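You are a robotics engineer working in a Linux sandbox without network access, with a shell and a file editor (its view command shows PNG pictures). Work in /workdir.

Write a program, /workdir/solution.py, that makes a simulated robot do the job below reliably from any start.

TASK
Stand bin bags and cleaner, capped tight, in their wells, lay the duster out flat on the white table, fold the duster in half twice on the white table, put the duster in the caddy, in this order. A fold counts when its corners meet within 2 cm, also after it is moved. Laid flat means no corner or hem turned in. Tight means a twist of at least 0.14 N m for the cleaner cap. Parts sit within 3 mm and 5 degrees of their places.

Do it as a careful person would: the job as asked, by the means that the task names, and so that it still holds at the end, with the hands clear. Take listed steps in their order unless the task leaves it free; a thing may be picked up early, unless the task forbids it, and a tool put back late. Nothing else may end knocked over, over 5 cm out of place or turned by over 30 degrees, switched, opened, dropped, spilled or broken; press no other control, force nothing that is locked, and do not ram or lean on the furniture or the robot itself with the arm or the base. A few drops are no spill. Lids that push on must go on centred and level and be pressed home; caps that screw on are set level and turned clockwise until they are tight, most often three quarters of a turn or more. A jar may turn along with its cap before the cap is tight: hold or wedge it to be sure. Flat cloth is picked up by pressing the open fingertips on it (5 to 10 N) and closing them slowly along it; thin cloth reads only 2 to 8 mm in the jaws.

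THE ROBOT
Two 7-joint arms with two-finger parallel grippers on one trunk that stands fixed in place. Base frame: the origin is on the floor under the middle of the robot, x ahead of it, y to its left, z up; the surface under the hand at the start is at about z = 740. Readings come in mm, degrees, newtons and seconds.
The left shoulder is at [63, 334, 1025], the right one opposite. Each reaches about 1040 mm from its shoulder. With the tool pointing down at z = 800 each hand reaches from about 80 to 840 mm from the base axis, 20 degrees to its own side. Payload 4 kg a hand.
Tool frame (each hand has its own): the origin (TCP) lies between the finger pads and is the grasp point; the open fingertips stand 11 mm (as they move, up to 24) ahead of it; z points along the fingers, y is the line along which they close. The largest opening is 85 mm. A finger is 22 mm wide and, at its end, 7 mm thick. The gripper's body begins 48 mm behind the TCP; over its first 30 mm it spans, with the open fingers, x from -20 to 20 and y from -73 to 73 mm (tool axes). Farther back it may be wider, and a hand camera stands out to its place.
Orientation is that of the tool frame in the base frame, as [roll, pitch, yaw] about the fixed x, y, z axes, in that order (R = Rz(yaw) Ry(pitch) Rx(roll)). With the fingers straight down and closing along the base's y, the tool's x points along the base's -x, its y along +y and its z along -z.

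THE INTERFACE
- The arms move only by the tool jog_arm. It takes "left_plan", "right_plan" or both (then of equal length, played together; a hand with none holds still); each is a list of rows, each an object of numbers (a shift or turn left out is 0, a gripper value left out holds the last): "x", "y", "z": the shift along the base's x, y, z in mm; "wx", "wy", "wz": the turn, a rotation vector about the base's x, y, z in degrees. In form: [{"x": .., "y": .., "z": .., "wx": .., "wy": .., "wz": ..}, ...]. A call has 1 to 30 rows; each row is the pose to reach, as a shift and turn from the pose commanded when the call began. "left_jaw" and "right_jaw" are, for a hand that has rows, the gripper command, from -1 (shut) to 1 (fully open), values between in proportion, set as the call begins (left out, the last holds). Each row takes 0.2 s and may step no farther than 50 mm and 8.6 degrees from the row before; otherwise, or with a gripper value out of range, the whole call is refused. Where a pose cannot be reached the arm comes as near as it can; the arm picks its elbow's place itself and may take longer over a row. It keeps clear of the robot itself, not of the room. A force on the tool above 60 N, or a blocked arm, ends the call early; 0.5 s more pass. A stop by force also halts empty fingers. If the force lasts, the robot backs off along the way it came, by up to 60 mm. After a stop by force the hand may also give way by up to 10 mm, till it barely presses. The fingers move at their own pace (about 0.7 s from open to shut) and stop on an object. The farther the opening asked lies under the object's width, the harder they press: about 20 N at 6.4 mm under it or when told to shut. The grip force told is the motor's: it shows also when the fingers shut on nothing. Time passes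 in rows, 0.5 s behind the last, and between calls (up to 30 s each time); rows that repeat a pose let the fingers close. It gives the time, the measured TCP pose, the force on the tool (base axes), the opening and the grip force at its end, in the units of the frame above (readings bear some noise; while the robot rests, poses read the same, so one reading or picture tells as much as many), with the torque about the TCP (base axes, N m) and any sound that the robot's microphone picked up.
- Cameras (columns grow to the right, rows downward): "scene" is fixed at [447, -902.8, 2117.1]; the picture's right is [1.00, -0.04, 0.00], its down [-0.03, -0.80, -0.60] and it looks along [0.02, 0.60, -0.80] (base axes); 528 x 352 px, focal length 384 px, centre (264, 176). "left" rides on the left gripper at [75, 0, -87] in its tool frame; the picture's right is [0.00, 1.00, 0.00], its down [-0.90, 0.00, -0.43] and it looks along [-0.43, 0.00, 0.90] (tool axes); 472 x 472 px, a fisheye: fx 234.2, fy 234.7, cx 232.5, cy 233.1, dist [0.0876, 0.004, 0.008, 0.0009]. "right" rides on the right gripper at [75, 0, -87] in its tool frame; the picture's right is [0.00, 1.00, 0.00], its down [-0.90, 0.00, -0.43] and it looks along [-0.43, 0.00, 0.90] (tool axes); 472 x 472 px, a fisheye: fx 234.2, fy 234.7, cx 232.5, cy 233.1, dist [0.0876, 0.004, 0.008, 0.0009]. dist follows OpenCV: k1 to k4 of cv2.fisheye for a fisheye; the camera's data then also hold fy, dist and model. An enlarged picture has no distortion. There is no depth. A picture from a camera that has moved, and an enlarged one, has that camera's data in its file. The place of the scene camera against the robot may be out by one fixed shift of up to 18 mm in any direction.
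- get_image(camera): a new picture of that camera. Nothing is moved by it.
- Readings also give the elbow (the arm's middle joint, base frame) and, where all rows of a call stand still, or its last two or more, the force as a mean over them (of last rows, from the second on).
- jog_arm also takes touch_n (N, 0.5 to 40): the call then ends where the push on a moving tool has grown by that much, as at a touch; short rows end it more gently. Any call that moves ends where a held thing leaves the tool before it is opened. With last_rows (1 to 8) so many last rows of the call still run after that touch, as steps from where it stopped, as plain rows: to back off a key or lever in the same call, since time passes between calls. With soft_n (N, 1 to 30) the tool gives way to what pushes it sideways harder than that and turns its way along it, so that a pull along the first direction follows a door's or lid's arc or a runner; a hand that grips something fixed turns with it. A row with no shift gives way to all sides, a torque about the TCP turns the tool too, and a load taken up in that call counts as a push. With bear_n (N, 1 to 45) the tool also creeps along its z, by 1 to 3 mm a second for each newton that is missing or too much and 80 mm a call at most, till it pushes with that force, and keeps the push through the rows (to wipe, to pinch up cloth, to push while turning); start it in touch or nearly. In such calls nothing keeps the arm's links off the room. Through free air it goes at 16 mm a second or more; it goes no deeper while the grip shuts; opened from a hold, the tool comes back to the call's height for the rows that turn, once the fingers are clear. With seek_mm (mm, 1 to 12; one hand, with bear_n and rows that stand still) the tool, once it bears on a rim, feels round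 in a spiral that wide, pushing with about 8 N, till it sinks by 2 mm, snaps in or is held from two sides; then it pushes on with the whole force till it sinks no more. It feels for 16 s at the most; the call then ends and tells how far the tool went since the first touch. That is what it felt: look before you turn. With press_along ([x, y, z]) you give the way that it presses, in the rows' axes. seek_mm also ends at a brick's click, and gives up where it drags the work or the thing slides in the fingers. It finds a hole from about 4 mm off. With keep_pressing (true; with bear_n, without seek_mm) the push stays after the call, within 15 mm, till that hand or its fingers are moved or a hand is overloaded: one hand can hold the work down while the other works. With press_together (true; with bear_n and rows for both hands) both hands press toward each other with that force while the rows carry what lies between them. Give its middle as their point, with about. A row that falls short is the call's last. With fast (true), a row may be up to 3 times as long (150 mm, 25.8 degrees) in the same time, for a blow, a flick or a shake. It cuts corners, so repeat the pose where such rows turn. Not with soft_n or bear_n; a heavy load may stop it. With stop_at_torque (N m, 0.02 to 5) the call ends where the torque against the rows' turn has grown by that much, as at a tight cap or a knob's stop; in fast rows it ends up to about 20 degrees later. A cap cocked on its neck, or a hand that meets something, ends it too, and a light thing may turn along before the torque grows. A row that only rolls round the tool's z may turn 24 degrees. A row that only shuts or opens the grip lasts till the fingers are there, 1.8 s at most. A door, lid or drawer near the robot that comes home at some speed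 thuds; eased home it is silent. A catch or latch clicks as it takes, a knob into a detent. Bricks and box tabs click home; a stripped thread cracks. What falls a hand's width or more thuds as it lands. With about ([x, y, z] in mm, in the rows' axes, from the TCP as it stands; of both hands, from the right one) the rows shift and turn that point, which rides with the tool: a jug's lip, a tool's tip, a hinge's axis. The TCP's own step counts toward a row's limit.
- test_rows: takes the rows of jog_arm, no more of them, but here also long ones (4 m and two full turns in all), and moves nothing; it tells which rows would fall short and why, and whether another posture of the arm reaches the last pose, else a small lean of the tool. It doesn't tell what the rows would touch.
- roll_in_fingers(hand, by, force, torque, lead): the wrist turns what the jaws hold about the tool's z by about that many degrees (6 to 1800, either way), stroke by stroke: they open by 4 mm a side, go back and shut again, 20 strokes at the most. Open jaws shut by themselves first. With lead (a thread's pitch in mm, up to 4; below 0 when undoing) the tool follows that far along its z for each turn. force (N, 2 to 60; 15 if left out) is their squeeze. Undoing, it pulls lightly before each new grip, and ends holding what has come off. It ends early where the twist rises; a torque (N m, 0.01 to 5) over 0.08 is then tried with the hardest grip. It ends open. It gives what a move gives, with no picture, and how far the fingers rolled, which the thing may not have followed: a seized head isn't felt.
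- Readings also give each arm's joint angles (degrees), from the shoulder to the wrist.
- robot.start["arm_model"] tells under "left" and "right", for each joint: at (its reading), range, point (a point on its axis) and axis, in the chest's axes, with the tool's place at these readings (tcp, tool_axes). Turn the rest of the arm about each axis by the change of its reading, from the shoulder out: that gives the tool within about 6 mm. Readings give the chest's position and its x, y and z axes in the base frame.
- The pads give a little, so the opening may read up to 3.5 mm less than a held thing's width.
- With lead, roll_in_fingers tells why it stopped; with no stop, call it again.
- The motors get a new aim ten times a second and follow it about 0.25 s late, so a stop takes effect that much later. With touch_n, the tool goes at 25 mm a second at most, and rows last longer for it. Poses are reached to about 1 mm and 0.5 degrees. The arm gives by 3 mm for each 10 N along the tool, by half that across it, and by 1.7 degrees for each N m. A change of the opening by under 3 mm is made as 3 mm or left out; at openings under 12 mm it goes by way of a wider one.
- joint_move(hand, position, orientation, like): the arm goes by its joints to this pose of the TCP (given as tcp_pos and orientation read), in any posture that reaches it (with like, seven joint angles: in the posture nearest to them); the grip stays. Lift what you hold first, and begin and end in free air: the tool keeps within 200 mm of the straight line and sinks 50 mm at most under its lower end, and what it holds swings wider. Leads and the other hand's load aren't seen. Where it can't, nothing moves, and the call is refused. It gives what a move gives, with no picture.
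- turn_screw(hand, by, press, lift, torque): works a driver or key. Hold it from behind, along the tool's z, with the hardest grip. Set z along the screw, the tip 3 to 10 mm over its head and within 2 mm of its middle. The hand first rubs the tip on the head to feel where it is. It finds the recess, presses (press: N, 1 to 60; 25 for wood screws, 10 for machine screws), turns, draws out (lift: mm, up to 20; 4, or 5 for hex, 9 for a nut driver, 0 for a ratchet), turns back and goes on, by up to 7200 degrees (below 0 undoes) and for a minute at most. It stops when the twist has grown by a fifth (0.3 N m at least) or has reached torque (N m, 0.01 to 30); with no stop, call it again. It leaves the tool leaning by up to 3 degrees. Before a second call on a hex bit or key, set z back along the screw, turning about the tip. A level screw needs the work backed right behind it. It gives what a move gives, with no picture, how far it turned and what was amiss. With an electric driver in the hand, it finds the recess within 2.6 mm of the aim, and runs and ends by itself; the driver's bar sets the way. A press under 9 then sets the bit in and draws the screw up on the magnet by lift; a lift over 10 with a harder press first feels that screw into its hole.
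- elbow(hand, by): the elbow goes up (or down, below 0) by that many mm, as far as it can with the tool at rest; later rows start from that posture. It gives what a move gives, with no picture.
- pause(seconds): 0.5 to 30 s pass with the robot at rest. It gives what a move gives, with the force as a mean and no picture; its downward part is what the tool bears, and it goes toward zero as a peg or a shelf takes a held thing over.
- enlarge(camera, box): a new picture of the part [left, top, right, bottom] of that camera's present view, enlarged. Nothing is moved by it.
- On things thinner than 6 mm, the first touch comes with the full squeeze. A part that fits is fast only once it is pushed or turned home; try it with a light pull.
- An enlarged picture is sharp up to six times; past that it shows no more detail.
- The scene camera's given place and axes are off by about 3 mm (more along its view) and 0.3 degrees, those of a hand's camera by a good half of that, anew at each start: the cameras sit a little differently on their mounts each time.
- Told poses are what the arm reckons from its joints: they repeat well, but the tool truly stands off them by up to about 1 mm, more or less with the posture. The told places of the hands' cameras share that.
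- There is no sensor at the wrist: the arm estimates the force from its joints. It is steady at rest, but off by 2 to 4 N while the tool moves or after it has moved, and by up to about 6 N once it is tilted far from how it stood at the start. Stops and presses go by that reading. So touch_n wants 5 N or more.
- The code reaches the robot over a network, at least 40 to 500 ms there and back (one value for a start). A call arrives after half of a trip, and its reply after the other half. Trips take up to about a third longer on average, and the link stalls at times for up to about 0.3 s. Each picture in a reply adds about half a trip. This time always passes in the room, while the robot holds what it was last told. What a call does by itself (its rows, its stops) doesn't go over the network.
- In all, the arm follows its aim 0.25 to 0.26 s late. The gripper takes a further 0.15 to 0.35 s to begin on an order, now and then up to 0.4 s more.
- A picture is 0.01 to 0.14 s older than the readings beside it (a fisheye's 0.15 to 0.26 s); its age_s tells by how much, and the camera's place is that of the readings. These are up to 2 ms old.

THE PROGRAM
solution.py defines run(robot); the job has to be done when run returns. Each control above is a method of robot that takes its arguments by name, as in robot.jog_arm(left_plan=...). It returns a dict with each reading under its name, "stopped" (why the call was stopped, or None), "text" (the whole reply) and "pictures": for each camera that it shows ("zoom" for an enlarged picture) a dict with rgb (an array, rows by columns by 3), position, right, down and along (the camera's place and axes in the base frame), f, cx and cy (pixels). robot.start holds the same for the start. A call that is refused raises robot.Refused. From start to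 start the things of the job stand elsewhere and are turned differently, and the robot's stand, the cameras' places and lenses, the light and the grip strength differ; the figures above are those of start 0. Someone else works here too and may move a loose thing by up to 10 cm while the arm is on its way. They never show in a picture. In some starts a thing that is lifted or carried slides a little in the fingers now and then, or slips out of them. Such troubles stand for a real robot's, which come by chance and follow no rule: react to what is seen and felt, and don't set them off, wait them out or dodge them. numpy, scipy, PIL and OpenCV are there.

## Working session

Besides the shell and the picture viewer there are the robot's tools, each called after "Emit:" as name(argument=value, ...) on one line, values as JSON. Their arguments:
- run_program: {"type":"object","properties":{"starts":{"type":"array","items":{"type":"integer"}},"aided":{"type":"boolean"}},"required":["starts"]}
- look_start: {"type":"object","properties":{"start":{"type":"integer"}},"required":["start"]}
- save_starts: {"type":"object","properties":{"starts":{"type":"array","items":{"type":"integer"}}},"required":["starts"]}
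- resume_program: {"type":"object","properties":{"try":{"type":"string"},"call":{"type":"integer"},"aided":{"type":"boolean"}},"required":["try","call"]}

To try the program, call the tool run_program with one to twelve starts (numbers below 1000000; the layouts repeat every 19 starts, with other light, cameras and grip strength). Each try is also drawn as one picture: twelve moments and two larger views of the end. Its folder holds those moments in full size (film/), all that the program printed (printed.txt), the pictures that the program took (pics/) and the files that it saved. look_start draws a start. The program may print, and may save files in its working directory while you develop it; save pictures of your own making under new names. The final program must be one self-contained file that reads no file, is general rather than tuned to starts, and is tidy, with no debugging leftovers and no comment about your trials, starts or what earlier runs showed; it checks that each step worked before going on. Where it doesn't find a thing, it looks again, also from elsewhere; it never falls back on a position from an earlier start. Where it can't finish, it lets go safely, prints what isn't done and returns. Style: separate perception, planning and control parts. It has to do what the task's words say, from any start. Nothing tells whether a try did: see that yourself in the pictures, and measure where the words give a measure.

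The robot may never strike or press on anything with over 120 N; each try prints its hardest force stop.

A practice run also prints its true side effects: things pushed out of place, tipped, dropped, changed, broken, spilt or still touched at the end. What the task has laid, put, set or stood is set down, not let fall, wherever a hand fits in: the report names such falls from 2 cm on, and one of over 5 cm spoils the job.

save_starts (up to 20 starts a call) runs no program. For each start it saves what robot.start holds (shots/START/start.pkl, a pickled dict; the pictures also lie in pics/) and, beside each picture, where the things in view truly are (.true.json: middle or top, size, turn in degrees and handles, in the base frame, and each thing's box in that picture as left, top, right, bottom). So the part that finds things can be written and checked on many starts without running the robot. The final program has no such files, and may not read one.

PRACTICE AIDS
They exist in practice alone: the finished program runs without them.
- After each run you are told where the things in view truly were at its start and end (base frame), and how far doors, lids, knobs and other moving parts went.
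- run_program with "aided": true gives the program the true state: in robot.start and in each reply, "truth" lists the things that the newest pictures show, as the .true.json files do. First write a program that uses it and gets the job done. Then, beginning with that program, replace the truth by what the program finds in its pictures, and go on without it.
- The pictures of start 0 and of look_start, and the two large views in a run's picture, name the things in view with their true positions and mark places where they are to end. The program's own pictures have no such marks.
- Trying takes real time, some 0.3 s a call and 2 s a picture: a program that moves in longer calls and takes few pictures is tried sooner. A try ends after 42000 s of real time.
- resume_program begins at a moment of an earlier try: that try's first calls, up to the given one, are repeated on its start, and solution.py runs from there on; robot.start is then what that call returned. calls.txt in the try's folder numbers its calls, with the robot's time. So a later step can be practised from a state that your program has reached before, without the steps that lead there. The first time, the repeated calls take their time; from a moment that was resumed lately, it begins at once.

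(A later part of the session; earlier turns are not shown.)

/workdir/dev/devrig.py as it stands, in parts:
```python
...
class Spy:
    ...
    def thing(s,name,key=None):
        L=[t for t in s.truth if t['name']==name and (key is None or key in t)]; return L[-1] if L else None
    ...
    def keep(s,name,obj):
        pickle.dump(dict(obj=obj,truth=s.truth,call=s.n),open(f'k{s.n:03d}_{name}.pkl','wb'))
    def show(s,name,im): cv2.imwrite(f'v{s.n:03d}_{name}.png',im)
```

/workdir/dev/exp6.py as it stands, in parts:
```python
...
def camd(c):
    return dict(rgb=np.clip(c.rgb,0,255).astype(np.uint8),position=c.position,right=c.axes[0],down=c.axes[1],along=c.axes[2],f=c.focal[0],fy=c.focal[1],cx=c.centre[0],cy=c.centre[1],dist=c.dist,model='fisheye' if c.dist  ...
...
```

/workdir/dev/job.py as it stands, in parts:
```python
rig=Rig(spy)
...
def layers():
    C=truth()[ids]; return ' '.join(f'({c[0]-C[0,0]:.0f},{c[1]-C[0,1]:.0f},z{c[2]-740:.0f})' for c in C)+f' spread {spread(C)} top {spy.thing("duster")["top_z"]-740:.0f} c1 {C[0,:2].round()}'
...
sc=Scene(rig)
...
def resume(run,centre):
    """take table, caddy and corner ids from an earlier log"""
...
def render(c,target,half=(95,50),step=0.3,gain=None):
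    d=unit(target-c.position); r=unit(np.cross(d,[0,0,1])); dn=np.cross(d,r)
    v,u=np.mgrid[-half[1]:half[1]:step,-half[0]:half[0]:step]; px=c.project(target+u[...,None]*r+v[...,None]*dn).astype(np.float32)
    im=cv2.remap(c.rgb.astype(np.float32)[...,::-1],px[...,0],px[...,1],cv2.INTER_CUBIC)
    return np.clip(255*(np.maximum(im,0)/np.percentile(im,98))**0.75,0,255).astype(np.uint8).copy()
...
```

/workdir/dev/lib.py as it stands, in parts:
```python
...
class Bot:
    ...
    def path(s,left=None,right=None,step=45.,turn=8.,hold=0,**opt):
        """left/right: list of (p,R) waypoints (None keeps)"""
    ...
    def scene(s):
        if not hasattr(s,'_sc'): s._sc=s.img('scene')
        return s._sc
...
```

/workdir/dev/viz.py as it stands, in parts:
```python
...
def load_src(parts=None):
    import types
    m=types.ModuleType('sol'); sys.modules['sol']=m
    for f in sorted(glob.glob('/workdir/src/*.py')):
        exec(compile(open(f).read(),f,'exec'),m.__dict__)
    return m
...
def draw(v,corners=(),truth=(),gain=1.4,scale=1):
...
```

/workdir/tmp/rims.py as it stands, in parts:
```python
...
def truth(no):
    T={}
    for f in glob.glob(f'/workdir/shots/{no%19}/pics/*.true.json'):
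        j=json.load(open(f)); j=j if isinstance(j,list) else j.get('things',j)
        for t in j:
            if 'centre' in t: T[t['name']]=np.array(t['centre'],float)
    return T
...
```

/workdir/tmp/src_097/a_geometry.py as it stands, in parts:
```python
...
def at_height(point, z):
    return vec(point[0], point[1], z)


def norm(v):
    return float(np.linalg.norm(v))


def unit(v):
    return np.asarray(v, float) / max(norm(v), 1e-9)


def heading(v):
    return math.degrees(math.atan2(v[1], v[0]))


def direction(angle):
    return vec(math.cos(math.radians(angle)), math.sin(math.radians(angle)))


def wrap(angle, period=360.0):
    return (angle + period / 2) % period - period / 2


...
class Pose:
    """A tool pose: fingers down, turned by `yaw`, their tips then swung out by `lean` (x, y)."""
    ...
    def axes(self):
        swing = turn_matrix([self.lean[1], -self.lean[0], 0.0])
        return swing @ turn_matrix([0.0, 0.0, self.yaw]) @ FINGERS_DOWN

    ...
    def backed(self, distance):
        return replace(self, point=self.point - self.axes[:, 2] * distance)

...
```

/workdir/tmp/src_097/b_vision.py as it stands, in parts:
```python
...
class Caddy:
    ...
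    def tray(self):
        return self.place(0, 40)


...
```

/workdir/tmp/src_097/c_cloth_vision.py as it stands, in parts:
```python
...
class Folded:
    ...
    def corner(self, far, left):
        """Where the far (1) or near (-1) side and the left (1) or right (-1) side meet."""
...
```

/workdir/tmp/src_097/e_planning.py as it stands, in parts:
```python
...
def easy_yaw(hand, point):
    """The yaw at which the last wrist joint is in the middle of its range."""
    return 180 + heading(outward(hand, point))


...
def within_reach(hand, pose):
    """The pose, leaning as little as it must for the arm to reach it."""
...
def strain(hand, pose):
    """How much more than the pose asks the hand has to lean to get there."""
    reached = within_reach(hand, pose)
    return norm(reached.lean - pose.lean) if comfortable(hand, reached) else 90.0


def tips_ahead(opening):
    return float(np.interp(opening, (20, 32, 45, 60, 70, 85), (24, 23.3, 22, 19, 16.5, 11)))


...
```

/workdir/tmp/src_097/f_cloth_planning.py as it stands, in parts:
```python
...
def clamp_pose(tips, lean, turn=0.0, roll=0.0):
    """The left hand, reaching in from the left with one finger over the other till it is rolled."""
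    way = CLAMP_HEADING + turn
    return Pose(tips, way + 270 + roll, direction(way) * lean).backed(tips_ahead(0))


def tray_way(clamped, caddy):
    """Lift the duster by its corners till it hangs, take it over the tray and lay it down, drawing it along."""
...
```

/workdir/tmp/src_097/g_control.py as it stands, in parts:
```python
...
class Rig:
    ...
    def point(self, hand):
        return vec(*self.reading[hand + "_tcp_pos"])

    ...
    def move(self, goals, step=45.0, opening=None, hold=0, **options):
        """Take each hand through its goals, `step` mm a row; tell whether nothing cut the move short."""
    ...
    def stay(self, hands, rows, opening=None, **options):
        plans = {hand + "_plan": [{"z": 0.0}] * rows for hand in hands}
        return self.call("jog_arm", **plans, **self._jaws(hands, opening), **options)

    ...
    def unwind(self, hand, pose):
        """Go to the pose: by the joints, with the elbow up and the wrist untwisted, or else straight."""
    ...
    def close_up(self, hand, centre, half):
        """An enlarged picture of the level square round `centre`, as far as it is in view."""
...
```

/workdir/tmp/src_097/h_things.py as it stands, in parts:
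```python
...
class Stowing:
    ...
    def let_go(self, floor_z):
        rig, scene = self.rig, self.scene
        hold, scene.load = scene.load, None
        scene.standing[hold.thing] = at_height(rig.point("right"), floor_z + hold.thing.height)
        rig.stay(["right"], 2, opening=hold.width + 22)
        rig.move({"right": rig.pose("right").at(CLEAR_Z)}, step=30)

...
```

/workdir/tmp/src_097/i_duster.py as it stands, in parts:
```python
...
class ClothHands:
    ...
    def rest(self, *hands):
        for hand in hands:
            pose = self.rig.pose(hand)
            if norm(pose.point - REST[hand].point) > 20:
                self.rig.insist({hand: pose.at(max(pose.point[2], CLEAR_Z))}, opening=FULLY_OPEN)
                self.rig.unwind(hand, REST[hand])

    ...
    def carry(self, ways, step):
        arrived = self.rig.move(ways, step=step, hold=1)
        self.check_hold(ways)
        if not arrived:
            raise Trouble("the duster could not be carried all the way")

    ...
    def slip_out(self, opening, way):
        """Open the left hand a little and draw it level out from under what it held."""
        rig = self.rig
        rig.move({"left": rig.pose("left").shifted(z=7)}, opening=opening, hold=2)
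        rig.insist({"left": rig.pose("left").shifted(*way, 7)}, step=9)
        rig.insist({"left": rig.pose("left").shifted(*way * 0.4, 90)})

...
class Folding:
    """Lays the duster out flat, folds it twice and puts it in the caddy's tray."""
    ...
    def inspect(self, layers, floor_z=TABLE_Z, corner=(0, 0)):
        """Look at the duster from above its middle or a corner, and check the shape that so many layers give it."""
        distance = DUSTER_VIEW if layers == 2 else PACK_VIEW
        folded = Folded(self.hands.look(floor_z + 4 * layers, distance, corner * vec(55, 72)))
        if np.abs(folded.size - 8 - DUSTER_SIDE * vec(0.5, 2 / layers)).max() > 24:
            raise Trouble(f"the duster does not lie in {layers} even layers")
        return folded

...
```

View /workdir/tmp/a.png

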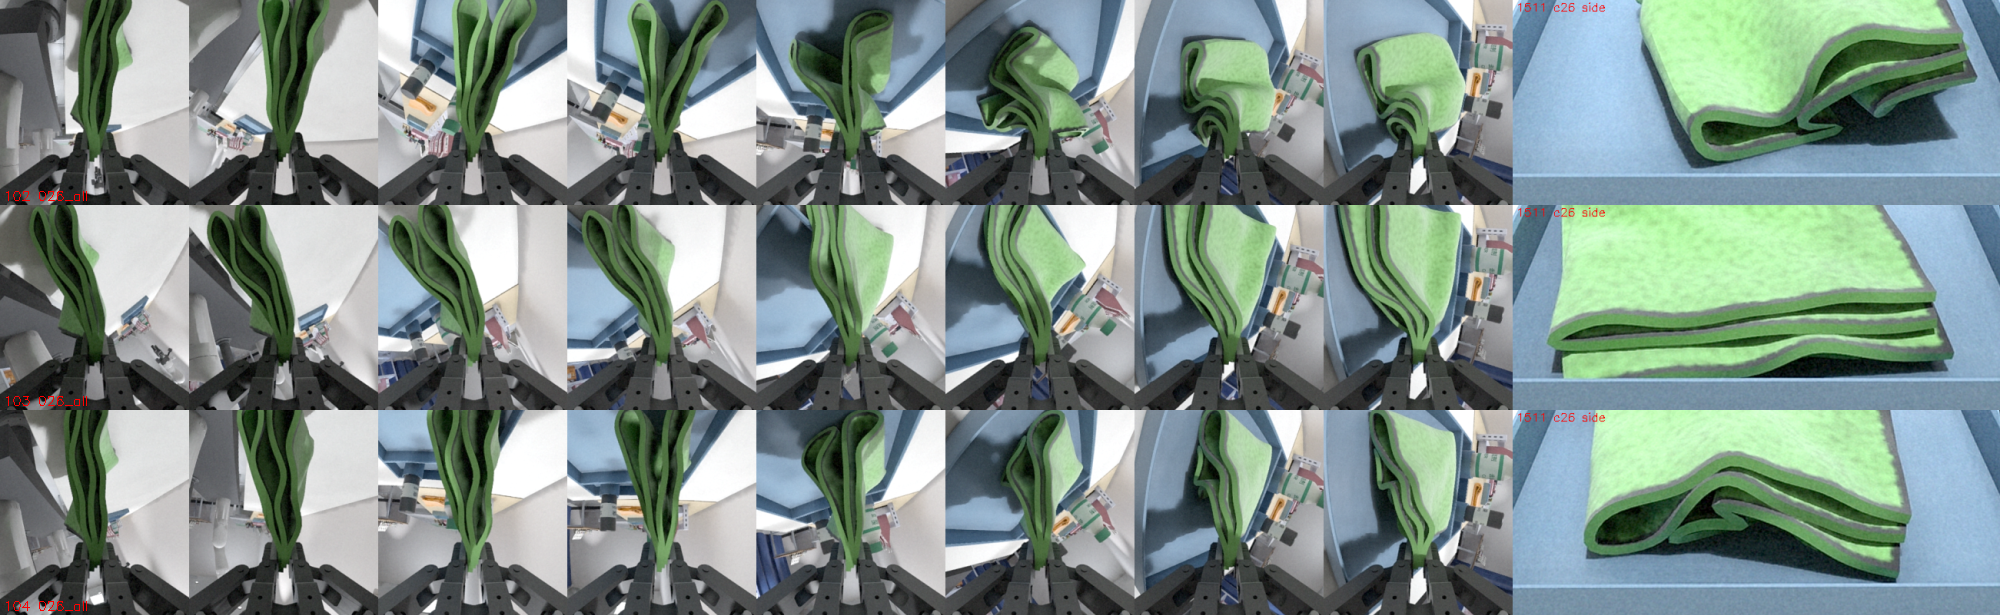

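```bash
cd /workdir; ls runs/103_start1511/film runs/103_start1511/pics | head -60; grep "^    c" runs/103_start1511/log.txt | cut -c1-240
```

```text
runs/103_start1511/film:
00_923s.png
01_923s.png
02_923s.png
03_923s.png
04_923s.png
05_923s.png
06_965s.png
07_965s.png
08_965s.png
09_965s.png
10_965s.png
11_965s.png

runs/103_start1511/pics:
494_left.json
494_left.png
496_left.json
496_left.png
499_left.json
499_left.png
501_left.json
501_left.png
503_left.json
503_left.png
505_left.json
505_left.png
507_left.json
507_left.png
509_left.json
509_left.png
514_left.json
514_left.png
515_zoom.json
515_zoom.png
    c1 t=926.0 jog_arm  |l n=1 p=[175.8,496.1,758.3] f=[2.5,2.9,3.8] tz=-0.09 o=9.3 g=32.4 j=[-96,70,-17,102,-8,74,72] # [[175,507,766],[179,491,753],[174,510,761],[174,508,763]] open=0.26 top=769
    c2 t=927.3 jog_arm  |l n=2 p=[178.8,494.9,779.4] f=[2.3,4.0,0.8] tz=-0.22 o=9.3 g=31.6 j=[-94,65,-15,104,-10,74,66] # [[179,506,787],[182,490,773],[177,508,783],[177,507,785]] open=0.26 top=787
    c3 t=929.0 jog_arm  |l n=3 p=[197.9,487.3,831.9] f=[2.5,3.4,1.3] tz=-0.26 o=8.7 g=31.7 j=[-89,53,-12,111,-16,74,47] # [[199,498,839],[199,483,825],[194,500,837],[197,499,838]] open=0.22 top=839
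    c4 t=930.8 jog_arm  |l n=4 p=[227.0,468.0,883.8] f=[1.8,3.4,2.0] tz=-0.18 o=8.7 g=31.7 j=[-81,39,-9,117,-22,74,29] # [[229,479,891],[227,463,877],[222,479,891],[226,480,890]] open=0.16 top=891
    c6 t=933.6 jog_arm  |l n=6 p=[256.3,446.9,981.7] f=[1.1,3.0,0.3] tz=-0.04 o=8.7 g=31.9 j=[-74,21,-7,116,-25,84,8] # [[258,458,989],[255,443,975],[251,457,990],[255,458,989]] open=0.13 top=990
    c8 t=939.9 jog_arm  |l n=24 p=[602.0,-312.0,980.6] f=[2.0,3.5,1.5] tz=0.01 o=8.7 g=31.5 j=[36,58,-8,44,-36,48,-81] # [[605,-302,988],[600,-317,975],[598,-302,990],[602,-301,988]] open=0.12 top=990
    c9 t=941.6 jog_arm  |l n=3 p=[601.7,-311.2,926.1] f=[1.8,3.4,1.7] tz=0.19 o=8.7 g=31.8 j=[34,61,-11,48,-37,43,-75] # [[605,-302,933],[599,-316,920],[598,-301,935],[602,-301,933]] open=0.12 top=935
    c11 t=944.0 jog_arm  |l n=4 p=[570.7,-307.4,886.1] f=[2.9,4.9,3.0] tz=0.03 o=8.7 g=32.2 j=[32,61,-18,60,-40,32,-62] # [[574,-298,894],[569,-312,880],[567,-296,895],[571,-297,894]] open=0.16 top=895
    c13 t=946.4 jog_arm  |l n=4 p=[522.7,-296.5,854.6] f=[2.0,2.1,2.1] tz=0.05 o=8.7 g=31.8 j=[25,62,-33,75,-41,16,-41] # [[526,-287,862],[521,-301,849],[520,-285,862],[523,-285,862]] open=0.21 top=862
    c15 t=948.9 jog_arm  |l n=4 p=[467.9,-287.7,839.0] f=[1.7,2.8,1.7] tz=0.08 o=8.7 g=31.9 j=[19,64,-46,86,-37,2,-28] # [[471,-279,847],[468,-292,833],[466,-276,846],[469,-277,846]] open=0.21 top=847
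    c17 t=951.2 jog_arm  |l n=4 p=[425.6,-279.7,806.3] f=[2.6,3.7,2.9] tz=0.0 o=8.7 g=31.9 j=[16,72,-54,95,-22,-12,-16] # [[427,-271,816],[427,-284,800],[425,-267,813],[428,-269,814]] open=0.24 top=816
    c19 t=953.1 jog_arm  |l n=2 p=[414.1,-277.3,791.2] f=[2.2,5.1,2.0] tz=0.08 o=8.7 g=31.7 j=[16,73,-54,97,-15,-14,-11] # [[415,-269,801],[416,-281,785],[414,-264,798],[417,-267,799]] open=0.24 top=803
    c21 t=955.3 jog_arm left_jaw=-0.15 |l n=3 p=[414.2,-277.2,798.0] f=[1.9,4.0,1.1] tz=-0.1 o=35.7 g=0.1 j=[16,72,-54,97,-15,-13,-11] # [[427,-272,812],[416,-277,790],[417,-265,804],[424,-270,807]] open=0.25 top=812
    c22 t=957.4 jog_arm  |l n=6 p=[410.2,-224.9,806.5] f=[1.8,2.8,1.6] tz=-0.13 o=35.7 g=0.0 j=[9,71,-56,105,-13,-16,-11] # [[404,-266,769],[402,-265,747],[398,-252,752],[404,-259,762]] open=0.27 top=783
    c23 t=958.9 jog_arm  |l n=3 p=[407.3,-204.0,895.3] f=[1.2,3.7,0.1] tz=-0.08 o=35.7 g=0.2 j=[6,57,-57,108,-19,-8,-15] # [[404,-266,769],[402,-265,747],[398,-252,752],[404,-259,762]] open=0.27 top=783
    c24 t=963.1 jog_arm left_jaw=1.0 |l n=16 p=[471.5,-78.8,820.2] f=[2.8,2.8,2.3] tz=-0.17 o=85.2 g=0.0 j=[-16,74,-63,106,39,8,45] # [[404,-266,769],[402,-265,747],[398,-252,752],[404,-259,762]] open=0.27 top=783
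```

View /workdir/runs/103_start1511/film.png

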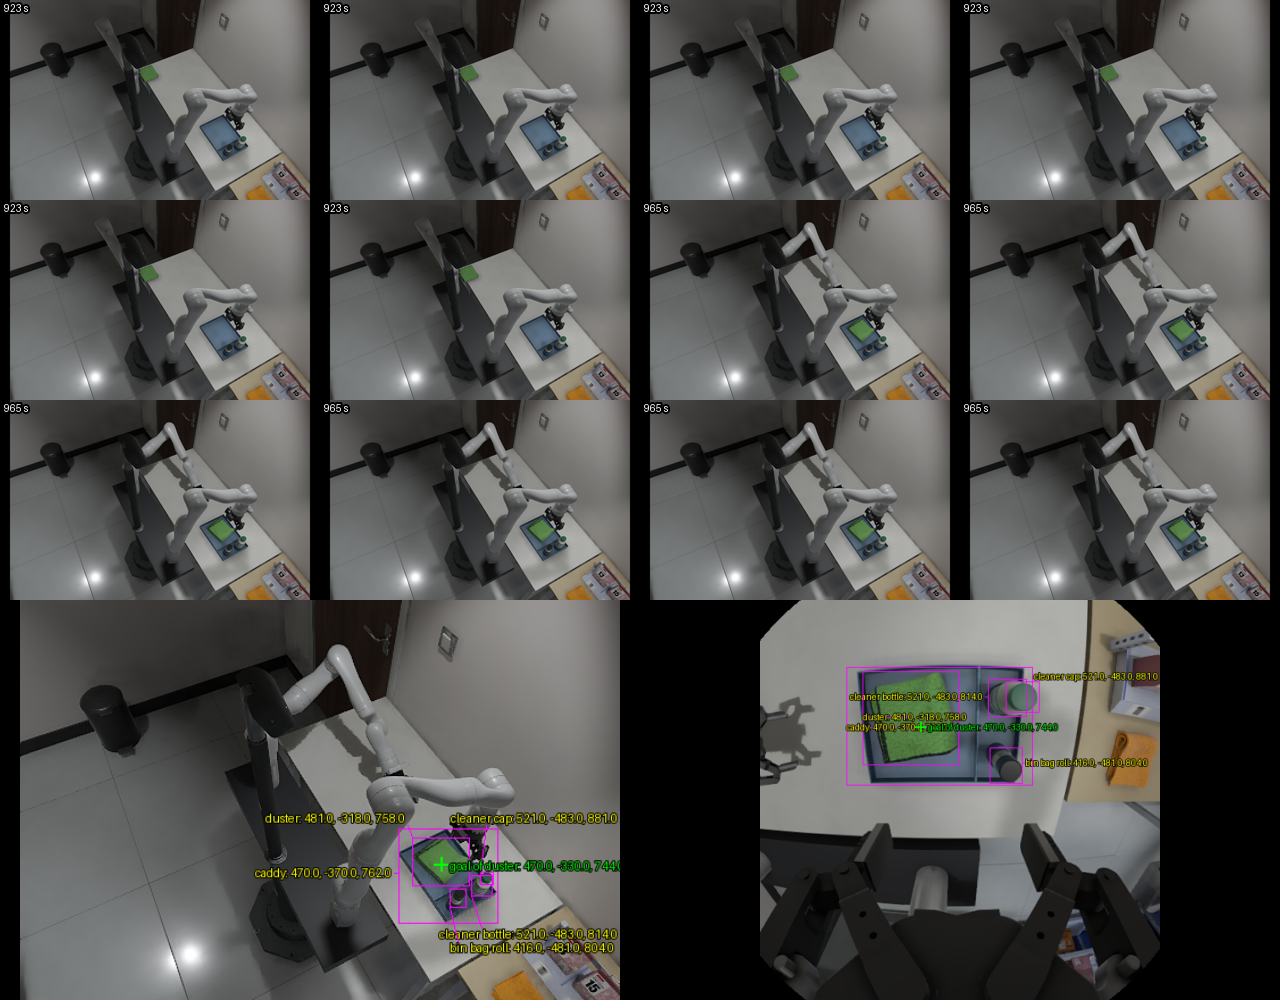

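```bash
cd /workdir; grep -h "RIGID" runs/{091,092,099,100}_*/log.txt | sed 's/.*low=array(\[//; s/\]), high.*middle=array(\[/ | /; s/\]), to_tray=array(\[/ | /; s/\]), scale.*//' | awk -F'[,|]' '{printf "%.0f %.0f | %.0f %.0f | %.2f\n",$1,$2,$3,$4,$5}' | sort -n -k4 | awk 'NR%3==1 || NR>44'
cat > tmp/t1.py <<'E'
import sys; sys.path.insert(0,'/workdir/dev')
from viz import *
S=load_src(); globals().update({k:v for k,v in S.__dict__.items() if not k.startswith('__')})
for tx,ty in ((470,-330),(520,-330),(520,-370),(560,-370),(400,-280)):
  print(tx,ty,[ (x,h,strain('left',clamp_pose(vec(tx-68+x,ty+14,740+h),48,-10,55))) for x in (198,228) for h in (225,170)])
E
python tmp/t1.py
```

```text
196 -556 | 470 -270 | 0.00
200 -564 | 470 -272 | 0.00
198 -564 | 471 -271 | 0.00
250 -662 | 518 -369 | 0.00
248 -660 | 520 -370 | 0.00
252 -560 | 520 -270 | 0.00
296 -514 | 569 -222 | 0.00
298 -662 | 570 -371 | 0.00
300 -660 | 572 -371 | 0.00
352 -510 | 619 -220 | 0.00
350 -662 | 620 -371 | 0.00
354 -510 | 620 -220 | 0.00
400 -562 | 669 -271 | 0.00
400 -558 | 670 -270 | 0.00
402 -558 | 670 -271 | 0.00
404 -566 | 671 -272 | 0.00
400 -610 | 672 -320 | 0.00
470 -330 [(198, 225, 0.0), (198, 170, 0.0), (228, 225, 0.0), (228, 170, 0.0)]
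520 -330 [(198, 225, 0.0), (198, 170, 0.0), (228, 225, 2.9999999999999973), (228, 170, 1.0000000000000027)]
520 -370 [(198, 225, 3.0000000000000013), (198, 170, 1.0000000000000004), (228, 225, 7.999999999999998), (228, 170, 6.0)]
560 -370 [(198, 225, 10.000000000000002), (198, 170, 8.0), (228, 225, 16.0), (228, 170, 15.000000000000002)]
400 -280 [(198, 225, 0.0), (198, 170, 0.0), (228, 225, 0.0), (228, 170, 0.0)]
```

```bash
cd /workdir; cat > tmp/t1.py <<'E'
import sys; sys.path.insert(0,'/workdir/dev')
from viz import *
S=load_src(); globals().update({k:v for k,v in S.__dict__.items() if not k.startswith('__')})
flat=clamp_pose(vec(0,0,0),90).axes
for n in range(19):
    f=glob.glob(f'/workdir/shots/{n}/pics/*scene.true.json')
    if f:
        T=json.load(open(f[0])); T=T if isinstance(T,list) else T.get('things',T)
        print(n,[t.get('top') for t in T if t['name']=='caddy' and 'top' in t],end=' ')
print()
for tx,ty in ((670,-280),(620,-331),(670,-230),(570,-331),(620,-180)):
  for x,h,l,r in ((228,170,48,55),(198,170,48,55),(168,130,50,50),(118,100,52,41),(60,85,53,30),(0,38,55,0)):
    p=clamp_pose(vec(tx-68+x,ty+14,740+h),l,-10,r); q=within_reach('left',p); R=q.axes@flat.T
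    print(tx,ty,x,round(strain('left',p)),'lean',round(norm(q.lean)),round(heading(q.lean)),'open side',R[:,0].round(2),'near side',(-R[:,1]).round(2),'top normal',R[:,2].round(2),'tips off',(q.backed(-24).point-p.backed(-24).point).round())
E
python tmp/t1.py
```

```text
0 [[620.0, -180.0, 744.0]] 1 [[520.0, -330.0, 744.0]] 2 [[520.0, -230.0, 744.0]] 3 [[470.0, -230.0, 744.0]] 4 [[670.0, -230.0, 744.0]] 5 [[620.0, -330.0, 744.0]] 6 [[670.0, -230.0, 744.0]] 7 [[520.0, -330.0, 744.0]] 8 [[470.0, -230.0, 744.0]] 9 [[570.0, -330.0, 744.0]] 10 [[470.0, -330.0, 744.0]] 11 [[620.0, -280.0, 744.0]] 12 [[570.0, -180.0, 744.0]] 13 [[570.0, -330.0, 744.0]] 14 [[620.0, -280.0, 744.0]] 15 [[670.0, -230.0, 744.0]] 16 [[670.0, -280.0, 744.0]] 17 [[520.0, -230.0, 744.0]] 18 [[570.0, -230.0, 744.0]] 
670 -280 228 30 lean 72 -67 open side [ 0.74  0.25 -0.63] near side [ 0.19 -0.97 -0.16] top normal [0.65 0.   0.76] tips off [ 7. -3.  8.]
670 -280 198 21 lean 64 -71 open side [ 0.67  0.28 -0.69] near side [ 0.12 -0.96 -0.27] top normal [ 0.73 -0.1   0.68] tips off [ 5. -3.  6.]
670 -280 168 12 lean 59 -77 open side [ 0.68  0.27 -0.68] near side [ 0.02 -0.94 -0.35] top normal [ 0.74 -0.22  0.64] tips off [ 3. -2.  3.]
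670 -280 118 0 lean 52 -85 open side [ 0.71  0.25 -0.66] near side [-0.12 -0.88 -0.46] top normal [ 0.69 -0.41  0.59] tips off [0. 0. 0.]
670 -280 60 0 lean 53 -85 open side [ 0.83  0.16 -0.54] near side [-0.15 -0.87 -0.48] top normal [ 0.54 -0.48  0.69] tips off [0. 0. 0.]
670 -280 0 0 lean 55 -85 open side [ 0.98 -0.13 -0.15] near side [-0.19 -0.81 -0.55] top normal [ 0.05 -0.57  0.82] tips off [0. 0. 0.]
620 -331 228 23 lean 67 -71 open side [ 0.68  0.25 -0.69] near side [ 0.12 -0.97 -0.23] top normal [ 0.72 -0.07  0.69] tips off [ 6. -3.  7.]
620 -331 198 16 lean 61 -75 open side [ 0.63  0.28 -0.72] near side [ 0.07 -0.95 -0.31] top normal [ 0.77 -0.15  0.62] tips off [ 4. -2.  4.]
620 -331 168 7 lean 55 -80 open side [ 0.64  0.29 -0.71] near side [-0.03 -0.92 -0.4 ] top normal [ 0.77 -0.27  0.58] tips off [ 2. -1.  2.]
620 -331 118 0 lean 52 -85 open side [ 0.71  0.25 -0.66] near side [-0.12 -0.88 -0.46] top normal [ 0.69 -0.41  0.59] tips off [0. 0. 0.]
620 -331 60 0 lean 53 -85 open side [ 0.83  0.16 -0.54] near side [-0.15 -0.87 -0.48] top normal [ 0.54 -0.48  0.69] tips off [0. 0. 0.]
620 -331 0 0 lean 55 -85 open side [ 0.98 -0.13 -0.15] near side [-0.19 -0.81 -0.55] top normal [ 0.05 -0.57  0.82] tips off [0. 0. 0.]
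670 -230 228 22 lean 64 -70 open side [ 0.69  0.29 -0.67] near side [ 0.14 -0.95 -0.27] top normal [ 0.71 -0.09  0.69] tips off [ 6. -3.  6.]
670 -230 198 15 lean 59 -74 open side [ 0.63  0.31 -0.71] near side [ 0.08 -0.94 -0.35] top normal [ 0.77 -0.17  0.62] tips off [ 4. -2.  4.]
670 -230 168 6 lean 54 -80 open side [ 0.64  0.3  -0.71] near side [-0.03 -0.91 -0.42] top normal [ 0.77 -0.29  0.57] tips off [ 2. -1.  1.]
670 -230 118 0 lean 52 -85 open side [ 0.71  0.25 -0.66] near side [-0.12 -0.88 -0.46] top normal [ 0.69 -0.41  0.59] tips off [0. 0. 0.]
670 -230 60 0 lean 53 -85 open side [ 0.83  0.16 -0.54] near side [-0.15 -0.87 -0.48] top normal [ 0.54 -0.48  0.69] tips off [0. 0. 0.]
670 -230 0 0 lean 55 -85 open side [ 0.98 -0.13 -0.15] near side [-0.19 -0.81 -0.55] top normal [ 0.05 -0.57  0.82] tips off [0. 0. 0.]
570 -331 228 11 lean 57 -78 open side [ 0.6   0.31 -0.74] near side [ 0.03 -0.93 -0.37] top normal [ 0.8  -0.2   0.56] tips off [ 3. -2.  3.]
570 -331 198 5 lean 52 -81 open side [ 0.56  0.35 -0.75] near side [-0.03 -0.9  -0.44] top normal [ 0.83 -0.26  0.49] tips off [ 1. -1.  1.]
570 -331 168 0 lean 50 -85 open side [ 0.59  0.33 -0.73] near side [-0.09 -0.88 -0.47] top normal [ 0.8  -0.34  0.49] tips off [0. 0. 0.]
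570 -331 118 0 lean 52 -85 open side [ 0.71  0.25 -0.66] near side [-0.12 -0.88 -0.46] top normal [ 0.69 -0.41  0.59] tips off [0. 0. 0.]
570 -331 60 0 lean 53 -85 open side [ 0.83  0.16 -0.54] near side [-0.15 -0.87 -0.48] top normal [ 0.54 -0.48  0.69] tips off [0. 0. 0.]
570 -331 0 0 lean 55 -85 open side [ 0.98 -0.13 -0.15] near side [-0.19 -0.81 -0.55] top normal [ 0.05 -0.57  0.82] tips off [0. 0. 0.]
620 -180 228 6 lean 52 -80 open side [ 0.57  0.36 -0.74] near side [-0.01 -0.9  -0.44] top normal [ 0.82 -0.26  0.51] tips off [ 2. -1.  1.]
620 -180 198 0 lean 48 -85 open side [ 0.52  0.38 -0.76] near side [-0.07 -0.87 -0.49] top normal [ 0.85 -0.31  0.43] tips off [0. 0. 0.]
620 -180 168 0 lean 50 -85 open side [ 0.59  0.33 -0.73] near side [-0.09 -0.88 -0.47] top normal [ 0.8  -0.34  0.49] tips off [0. 0. 0.]
620 -180 118 0 lean 52 -85 open side [ 0.71  0.25 -0.66] near side [-0.12 -0.88 -0.46] top normal [ 0.69 -0.41  0.59] tips off [0. 0. 0.]
620 -180 60 0 lean 53 -85 open side [ 0.83  0.16 -0.54] near side [-0.15 -0.87 -0.48] top normal [ 0.54 -0.48  0.69] tips off [0. 0. 0.]
620 -180 0 0 lean 55 -85 open side [ 0.98 -0.13 -0.15] near side [-0.19 -0.81 -0.55] top normal [ 0.05 -0.57  0.82] tips off [0. 0. 0.]
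```

```bash
cd /workdir; cat >> dev/job.py <<'E'
DOWNS={'A':((198,0,225,48,55),(198,0,170,48,55),(168,0,130,50,50),(118,0,100,52,41),(60,0,85,53,30),(14,0,52,55,11),(0,0,38,55,0)),
       'B':((228,0,225,48,55),(228,0,168,48,55),(180,0,120,50,50),(112,0,94,52,38),(58,0,74,53,25),(14,0,50,55,10),(0,0,38,55,0)),
       'C':((208,-30,225,48,55),(208,-30,170,48,55),(172,-27,128,50,50),(118,-21,100,52,41),(60,-13,82,53,29),(14,-4,52,55,11),(0,0,38,55,0))}
def slant(hand,target,way,lean=45,dist=280):
    yaw=easy_yaw(hand,target); pose=Pose(target,yaw+wrap(way-yaw),direction(way)*lean)
    return replace(pose,point=target-pose.axes@(CAMERA_ON_TOOL+vec(0,0,dist)))
def combs(n,names='ABC'):
    count=[spy.no]; old=S.tray_way
    def way(clamped,caddy):
        count[0]+=1; k=names[count[0]%len(names)]; spy.say('VARIANT',k); count.append(k)
        turn=heading(caddy.to_tray)-100; ahead,left=direction(turn),direction(turn+90); end=caddy.tray-ahead*68+left*14
        return old(clamped,caddy)[:4]+[clamp_pose(at_height(end+ahead*x+left*y,TABLE_Z+h),l,turn,r) for x,y,h,l,r in DOWNS[k]]
    S.tray_way=way
    insp=Folding.inspect
    def g(self,layers_,floor_z=TABLE_Z,corner=(0,0)):
        f=insp(self,layers_,floor_z,corner)
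        if floor_z>TABLE_Z:
            calls=[spy.n]; ims=[]
            t=at_height(f.corner(-1,1)-f.left*50,floor_z+12)
            pose=Pose(t,25.); pose=replace(pose,point=t+vec(-150,-50,225)-pose.axes@CAMERA_ON_TOOL)
            rig.unwind('right',within_reach('right',pose)); rig.stay(['right'],1); c=rig.close_up('right',t,(45,95)); spy.keep('near',camd(c)); calls.append(spy.n); ims.append(render(c,t,(95,40)))
            self.hands.rest('right')
            t=at_height((f.corner(1,1)+f.corner(-1,1))/2,floor_z+12); pose=slant('left',t,-90)
            rig.move({'left':[pose.at(CLEAR_Z),pose]},hold=2); c=rig.close_up('left',t,(100,45)); spy.keep('side',camd(c)); calls.append(spy.n); ims.append(render(c,t,(95,40)))
            top=draw(f.view,(),truth(),gain=1.2); ims.append(cv2.resize(top,(267,267)))
            im=np.hstack(ims); cv2.putText(im,f'{spy.no} c{spy.n} {count[-1]} {layers()}',(4,14),0,0.5,(0,0,255),1); spy.show('tray',im)
            spy.say('VIEWS',json.dumps(dict(calls=calls,ids=[int(i) for i in ids],variant=count[-1],middle=spy.thing('duster').get('middle'),tray=sc.caddy.tray.tolist())))
        return f
    Folding.inspect=g; cycles(n)
E
cat > tmp/trials.py <<'E'
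exec(open('/workdir/dev/job.py').read())
resume('100_start1511',None); ids=[1,2,3,0]
place=rig.pose('left').backed(-tips_ahead(0)).point[:2]
cycles=lambda n:None
combs(1,'B')
hands.carry({"left": S.tray_way(place, sc.caddy)}, step=[20] * 4 + [35, 20] + [15] * 5)
hands.slip_out(36,unit(rig.pose('left').lean)*-52)
fo.inspect(4,CADDY_FLOOR_Z,NEAR_LEFT); hands.let_go()
E
grep -n "CLEAR_Z =\|^REST" src/*.py
```

```text
src/h_things.py:7:CLEAR_Z = 960.0
src/h_things.py:9:REST = {"left": Pose(vec(400, 540, 1050), 200.0), "right": Pose(vec(430, -400, 1050), 180.0)}
```

Emit:
resume_program(try="100_start1511", call=434, aided=true)

```text
start 1511: the program ran to its end; ended at 994 s after 25 calls; force stops 0; side effects: none; picture: runs/105_start1511/film.png
truly, at the start (base frame, mm): cleaner bottle middle [284.0, -452.0, 810.0], turned 132.0 degrees; bin bag roll middle [322.0, -329.0, 800.0], turned 83.0 degrees; cleaner cap middle [278.0, -383.0, 750.0], turned -91.0 degrees; duster middle [409.0, 298.0, 760.0], its own corners [[290.0, 342.0, 756.0], [389.0, 195.0, 745.0], [408.0, 231.0, 793.0], [471.0, 434.0, 743.0]], 33% lying open; white table top [490.0, -60.0, 740.0], turned -90.0 degrees; caddy top [470.0, -330.0, 744.0], turned -90.0 degrees; caddy middle [470.0, -370.0, 762.0], turned -90.0 degrees; order thirteen bag middle [610.0, -800.0, 868.0], turned -87.0 degrees; rag middle [421.0, -829.0, 752.0], its own corners [[375.0, -764.0, 743.0], [370.0, -775.0, 749.0], [348.0, -780.0, 743.0], [363.0, -769.0, 758.0]], 31% lying open
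truly, at the end (base frame, mm): cleaner bottle middle [521.0, -483.0, 814.0], turned 11.0 degrees; bin bag roll middle [416.0, -481.0, 804.0], turned -7.0 degrees; cleaner cap middle [521.0, -483.0, 881.0], turned -112.0 degrees; duster middle [470.0, -326.0, 758.0], its own corners [[393.0, -272.0, 769.0], [393.0, -273.0, 747.0], [388.0, -259.0, 753.0], [393.0, -266.0, 762.0]], 27% lying open; white table top [490.0, -60.0, 740.0], turned -90.0 degrees; caddy top [470.0, -330.0, 744.0], turned -90.0 degrees; caddy middle [470.0, -370.0, 762.0], turned -90.0 degrees; door lever middle [822.0, 662.0, 1021.0], turned to -0.0 degrees (shut 0.0, open 40.0)
truly, parts that move: door lever turns from 0 (shut) to 40 (open) degrees: -0 at the start, -0 to -0 on the way, -0 at the end
```

```bash
cd /workdir; cat runs/105_*/log.txt | cut -c1-250; cp runs/105_*/v*tray.png tmp/a.png
```

```text
    c1 t=926.0 jog_arm  |l n=1 p=[175.8,496.1,758.3] f=[2.5,2.9,3.8] tz=-0.09 o=9.3 g=32.4 j=[-96,70,-17,102,-8,74,72] # [[175,507,766],[179,491,753],[174,510,761],[174,508,763]] open=0.26 top=769
[1 t=926 r=7] VARIANT B
    c2 t=932.9 jog_arm  |l n=30 p=[480.2,-17.1,980.7] f=[1.7,4.9,1.0] tz=0.0 o=8.7 g=31.6 j=[-6,29,-33,109,-55,32,-40] # [[483,-7,988],[478,-22,975],[476,-7,990],[480,-6,988]] open=0.13 top=990
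    c3 t=939.9 jog_arm  |l n=30 p=[429.3,-288.8,810.5] f=[2.6,3.1,2.3] tz=0.0 o=8.7 g=31.7 j=[17,71,-53,93,-24,-10,-18] # [[431,-280,820],[431,-293,804],[429,-276,817],[432,-278,818]] open=0.24 top=820
    c4 t=941.7 jog_arm  |l n=4 p=[404.6,-283.9,791.2] f=[3.3,4.1,2.4] tz=0.06 o=8.7 g=31.7 j=[17,73,-54,97,-15,-15,-12] # [[405,-276,801],[407,-288,785],[405,-271,798],[407,-274,799]] open=0.25 top=803
[4 t=942 r=88] carry [[405,-276,801],[407,-288,785],[405,-271,798],[407,-274,799]] open=0.25 top=803
    c5 t=943.2 jog_arm left_jaw=-0.15 |l n=3 p=[404.2,-284.1,798.6] f=[3.7,3.0,1.4] tz=-0.25 o=35.7 g=0.1 j=[18,72,-54,97,-15,-15,-12] # [[417,-279,813],[406,-284,790],[407,-272,804],[414,-277,807]] open=0.25 top=813
    c6 t=945.3 jog_arm  |l n=6 p=[400.2,-231.9,805.3] f=[2.9,2.0,1.8] tz=-0.1 o=35.7 g=0.0 j=[10,71,-56,106,-12,-17,-12] # [[393,-272,769],[393,-273,747],[388,-259,753],[393,-266,762]] open=0.27 top=783
    c7 t=946.8 jog_arm  |l n=3 p=[398.1,-211.6,895.9] f=[2.1,1.7,1.3] tz=-0.03 o=35.7 g=0.1 j=[7,57,-57,109,-19,-10,-16] # [[393,-272,769],[393,-273,747],[388,-259,753],[393,-266,762]] open=0.27 top=783
    c8 t=948.8 jog_arm left_jaw=1.0 |l n=2 p=[398.1,-211.6,959.6] f=[1.3,3.5,2.0] tz=0.05 o=85.2 g=0.1 j=[7,47,-57,106,-23,-1,-19] # [[393,-272,769],[393,-273,747],[388,-259,753],[393,-266,762]] open=0.27 top=783
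    c9 t=953.8 joint_move hand=left |l n=0 p=[399.4,540.4,1050.2] f=[0.5,1.0,0.6] tz=-0.03 o=85.2 g=0.0 j=[-39,13,-9,91,2,76,10] # [[393,-272,769],[393,-273,747],[388,-259,753],[393,-266,762]] open=0.27 top=783
    c10 t=954.9 jog_arm right_jaw=1.0 |r n=1 p=[430.3,-400.0,1050.1] f=[1.0,-2.1,-1.6] tz=0.11 o=84.9 g=0.0 j=[-16,10,-6,95,1,75,10] # [[393,-272,769],[393,-273,747],[388,-259,753],[393,-266,762]] open=0.27 top=783
    c11 t=957.4 joint_move hand=right |r n=0 p=[340.9,-256.9,973.0] f=[-1.3,-3.0,-0.8] tz=0.03 o=84.9 g=0.0 j=[-11,4,-26,118,2,59,-16] # [[393,-272,769],[393,-273,747],[388,-259,753],[393,-266,762]] open=0.27 top=783
    c12 t=958.5 jog_arm  |r n=1 p=[341.3,-257.4,973.1] f=[-1.4,-2.9,-0.9] tz=0.03 o=84.9 g=0.0 j=[-11,4,-26,118,2,59,-16] # [[393,-272,769],[393,-273,747],[388,-259,753],[393,-266,762]] open=0.27 top=783
[15 t=958 r=110] look area 0.26 runs [158, 138] corners 4
[15 t=958 r=110] inspect FL [ 536. -240.] FR [ 559. -388.] skew 9.4 size [157. 156.] area 0.265 || (0,0,z7) (-5,14,z13) (0,7,z22) (0,1,z29) spread 15 top 43 c1 [ 393. -273.]
    c16 t=968.2 joint_move hand=right |r n=0 p=[313.7,-331.5,893.9] f=[0.2,-3.7,-1.6] tz=0.13 o=84.9 g=0.0 j=[35,7,40,134,-7,41,-145] # [[393,-272,769],[393,-273,747],[388,-259,753],[393,-266,762]] open=0.27 top=783
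    c17 t=969.4 jog_arm  |r n=1 p=[313.7,-331.5,893.9] f=[0.0,-3.7,-1.6] tz=0.11 o=84.9 g=0.1 j=[35,7,40,134,-7,41,-145] # [[393,-272,769],[393,-273,747],[388,-259,753],[393,-266,762]] open=0.27 top=783
    c19 t=971.3 jog_arm right_jaw=1.0 |r n=2 p=[313.8,-331.3,960.5] f=[0.0,-1.4,-1.6] tz=-0.02 o=84.9 g=0.0 j=[39,-2,39,126,2,56,-156] # [[393,-272,769],[393,-273,747],[388,-259,753],[393,-266,762]] open=0.27 top=783
    c20 t=980.7 joint_move hand=right |r n=0 p=[430.0,-399.5,1049.3] f=[2.1,-3.3,0.4] tz=0.03 o=84.9 g=0.2 j=[-15,10,-6,95,1,75,9] # [[393,-272,769],[393,-273,747],[388,-259,753],[393,-266,762]] open=0.27 top=783
    c21 t=985.5 jog_arm  |l n=19 p=[461.6,-168.4,944.8] f=[1.9,2.5,2.2] tz=-0.03 o=85.2 g=0.0 j=[20,39,-24,93,-45,30,-90] # [[393,-272,769],[393,-273,747],[388,-259,753],[393,-266,762]] open=0.27 top=783
[23 t=986 r=125] VIEWS {"calls": [15, 18, 23], "ids": [1, 2, 3, 0], "variant": "B", "middle": null, "tray": [471.0, -329.0]}
    c24 t=987.8 jog_arm left_jaw=1.0 |l n=1 p=[462.0,-168.2,960.5] f=[1.4,2.5,0.3] tz=0.04 o=85.2 g=0.1 j=[21,37,-22,92,-44,32,-92] # [[393,-272,769],[393,-273,747],[388,-259,753],[393,-266,762]] open=0.27 top=783
    c25 t=994.1 joint_move hand=left |l n=0 p=[399.3,540.2,1049.9] f=[0.8,-0.1,1.1] tz=-0.01 o=85.2 g=0.0 j=[-35,13,-4,91,1,76,11] # [[393,-272,769],[393,-273,747],[388,-259,753],[393,-266,762]] open=0.27 top=783
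```

View /workdir/tmp/a.png

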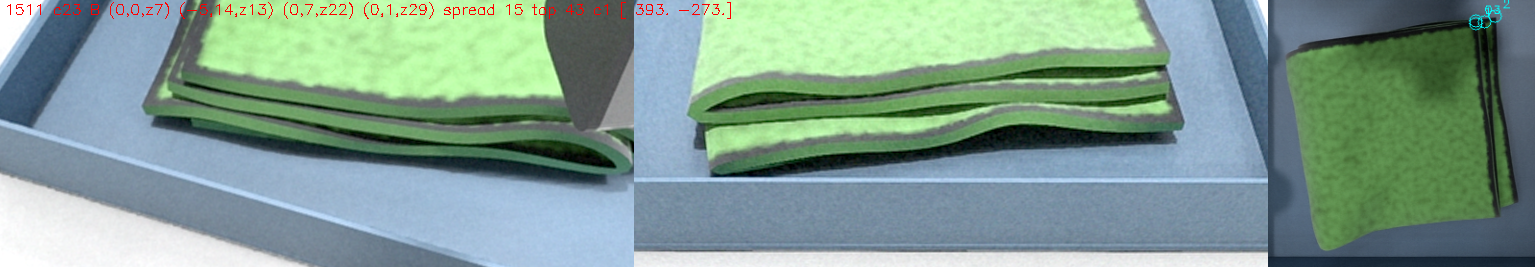

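```bash
cd /workdir; cat > tmp/trials.py <<'E'
exec(open('/workdir/dev/job.py').read())
combs(3)
E
python - <<'E'
import pickle,glob
k=pickle.load(open(glob.glob('/workdir/runs/105_*/k*side.pkl')[0],'rb')); print([t for t in k['truth'] if t['name']=='duster'])
E
```

```text
[{'name': 'duster', 'centre': [470.0, -326.0, 758.0], 'corners': [[388.0, -259.0, 753.0], [419.0, -411.0, 756.0], [556.0, -378.0, 768.0], [530.0, -243.0, 750.0]], 'top_z': 783.0, 'own_corners': [[393.0, -272.0, 769.0], [393.0, -273.0, 747.0], [388.0, -259.0, 753.0], [393.0, -266.0, 762.0]], 'lies_open': 0.27}]
```

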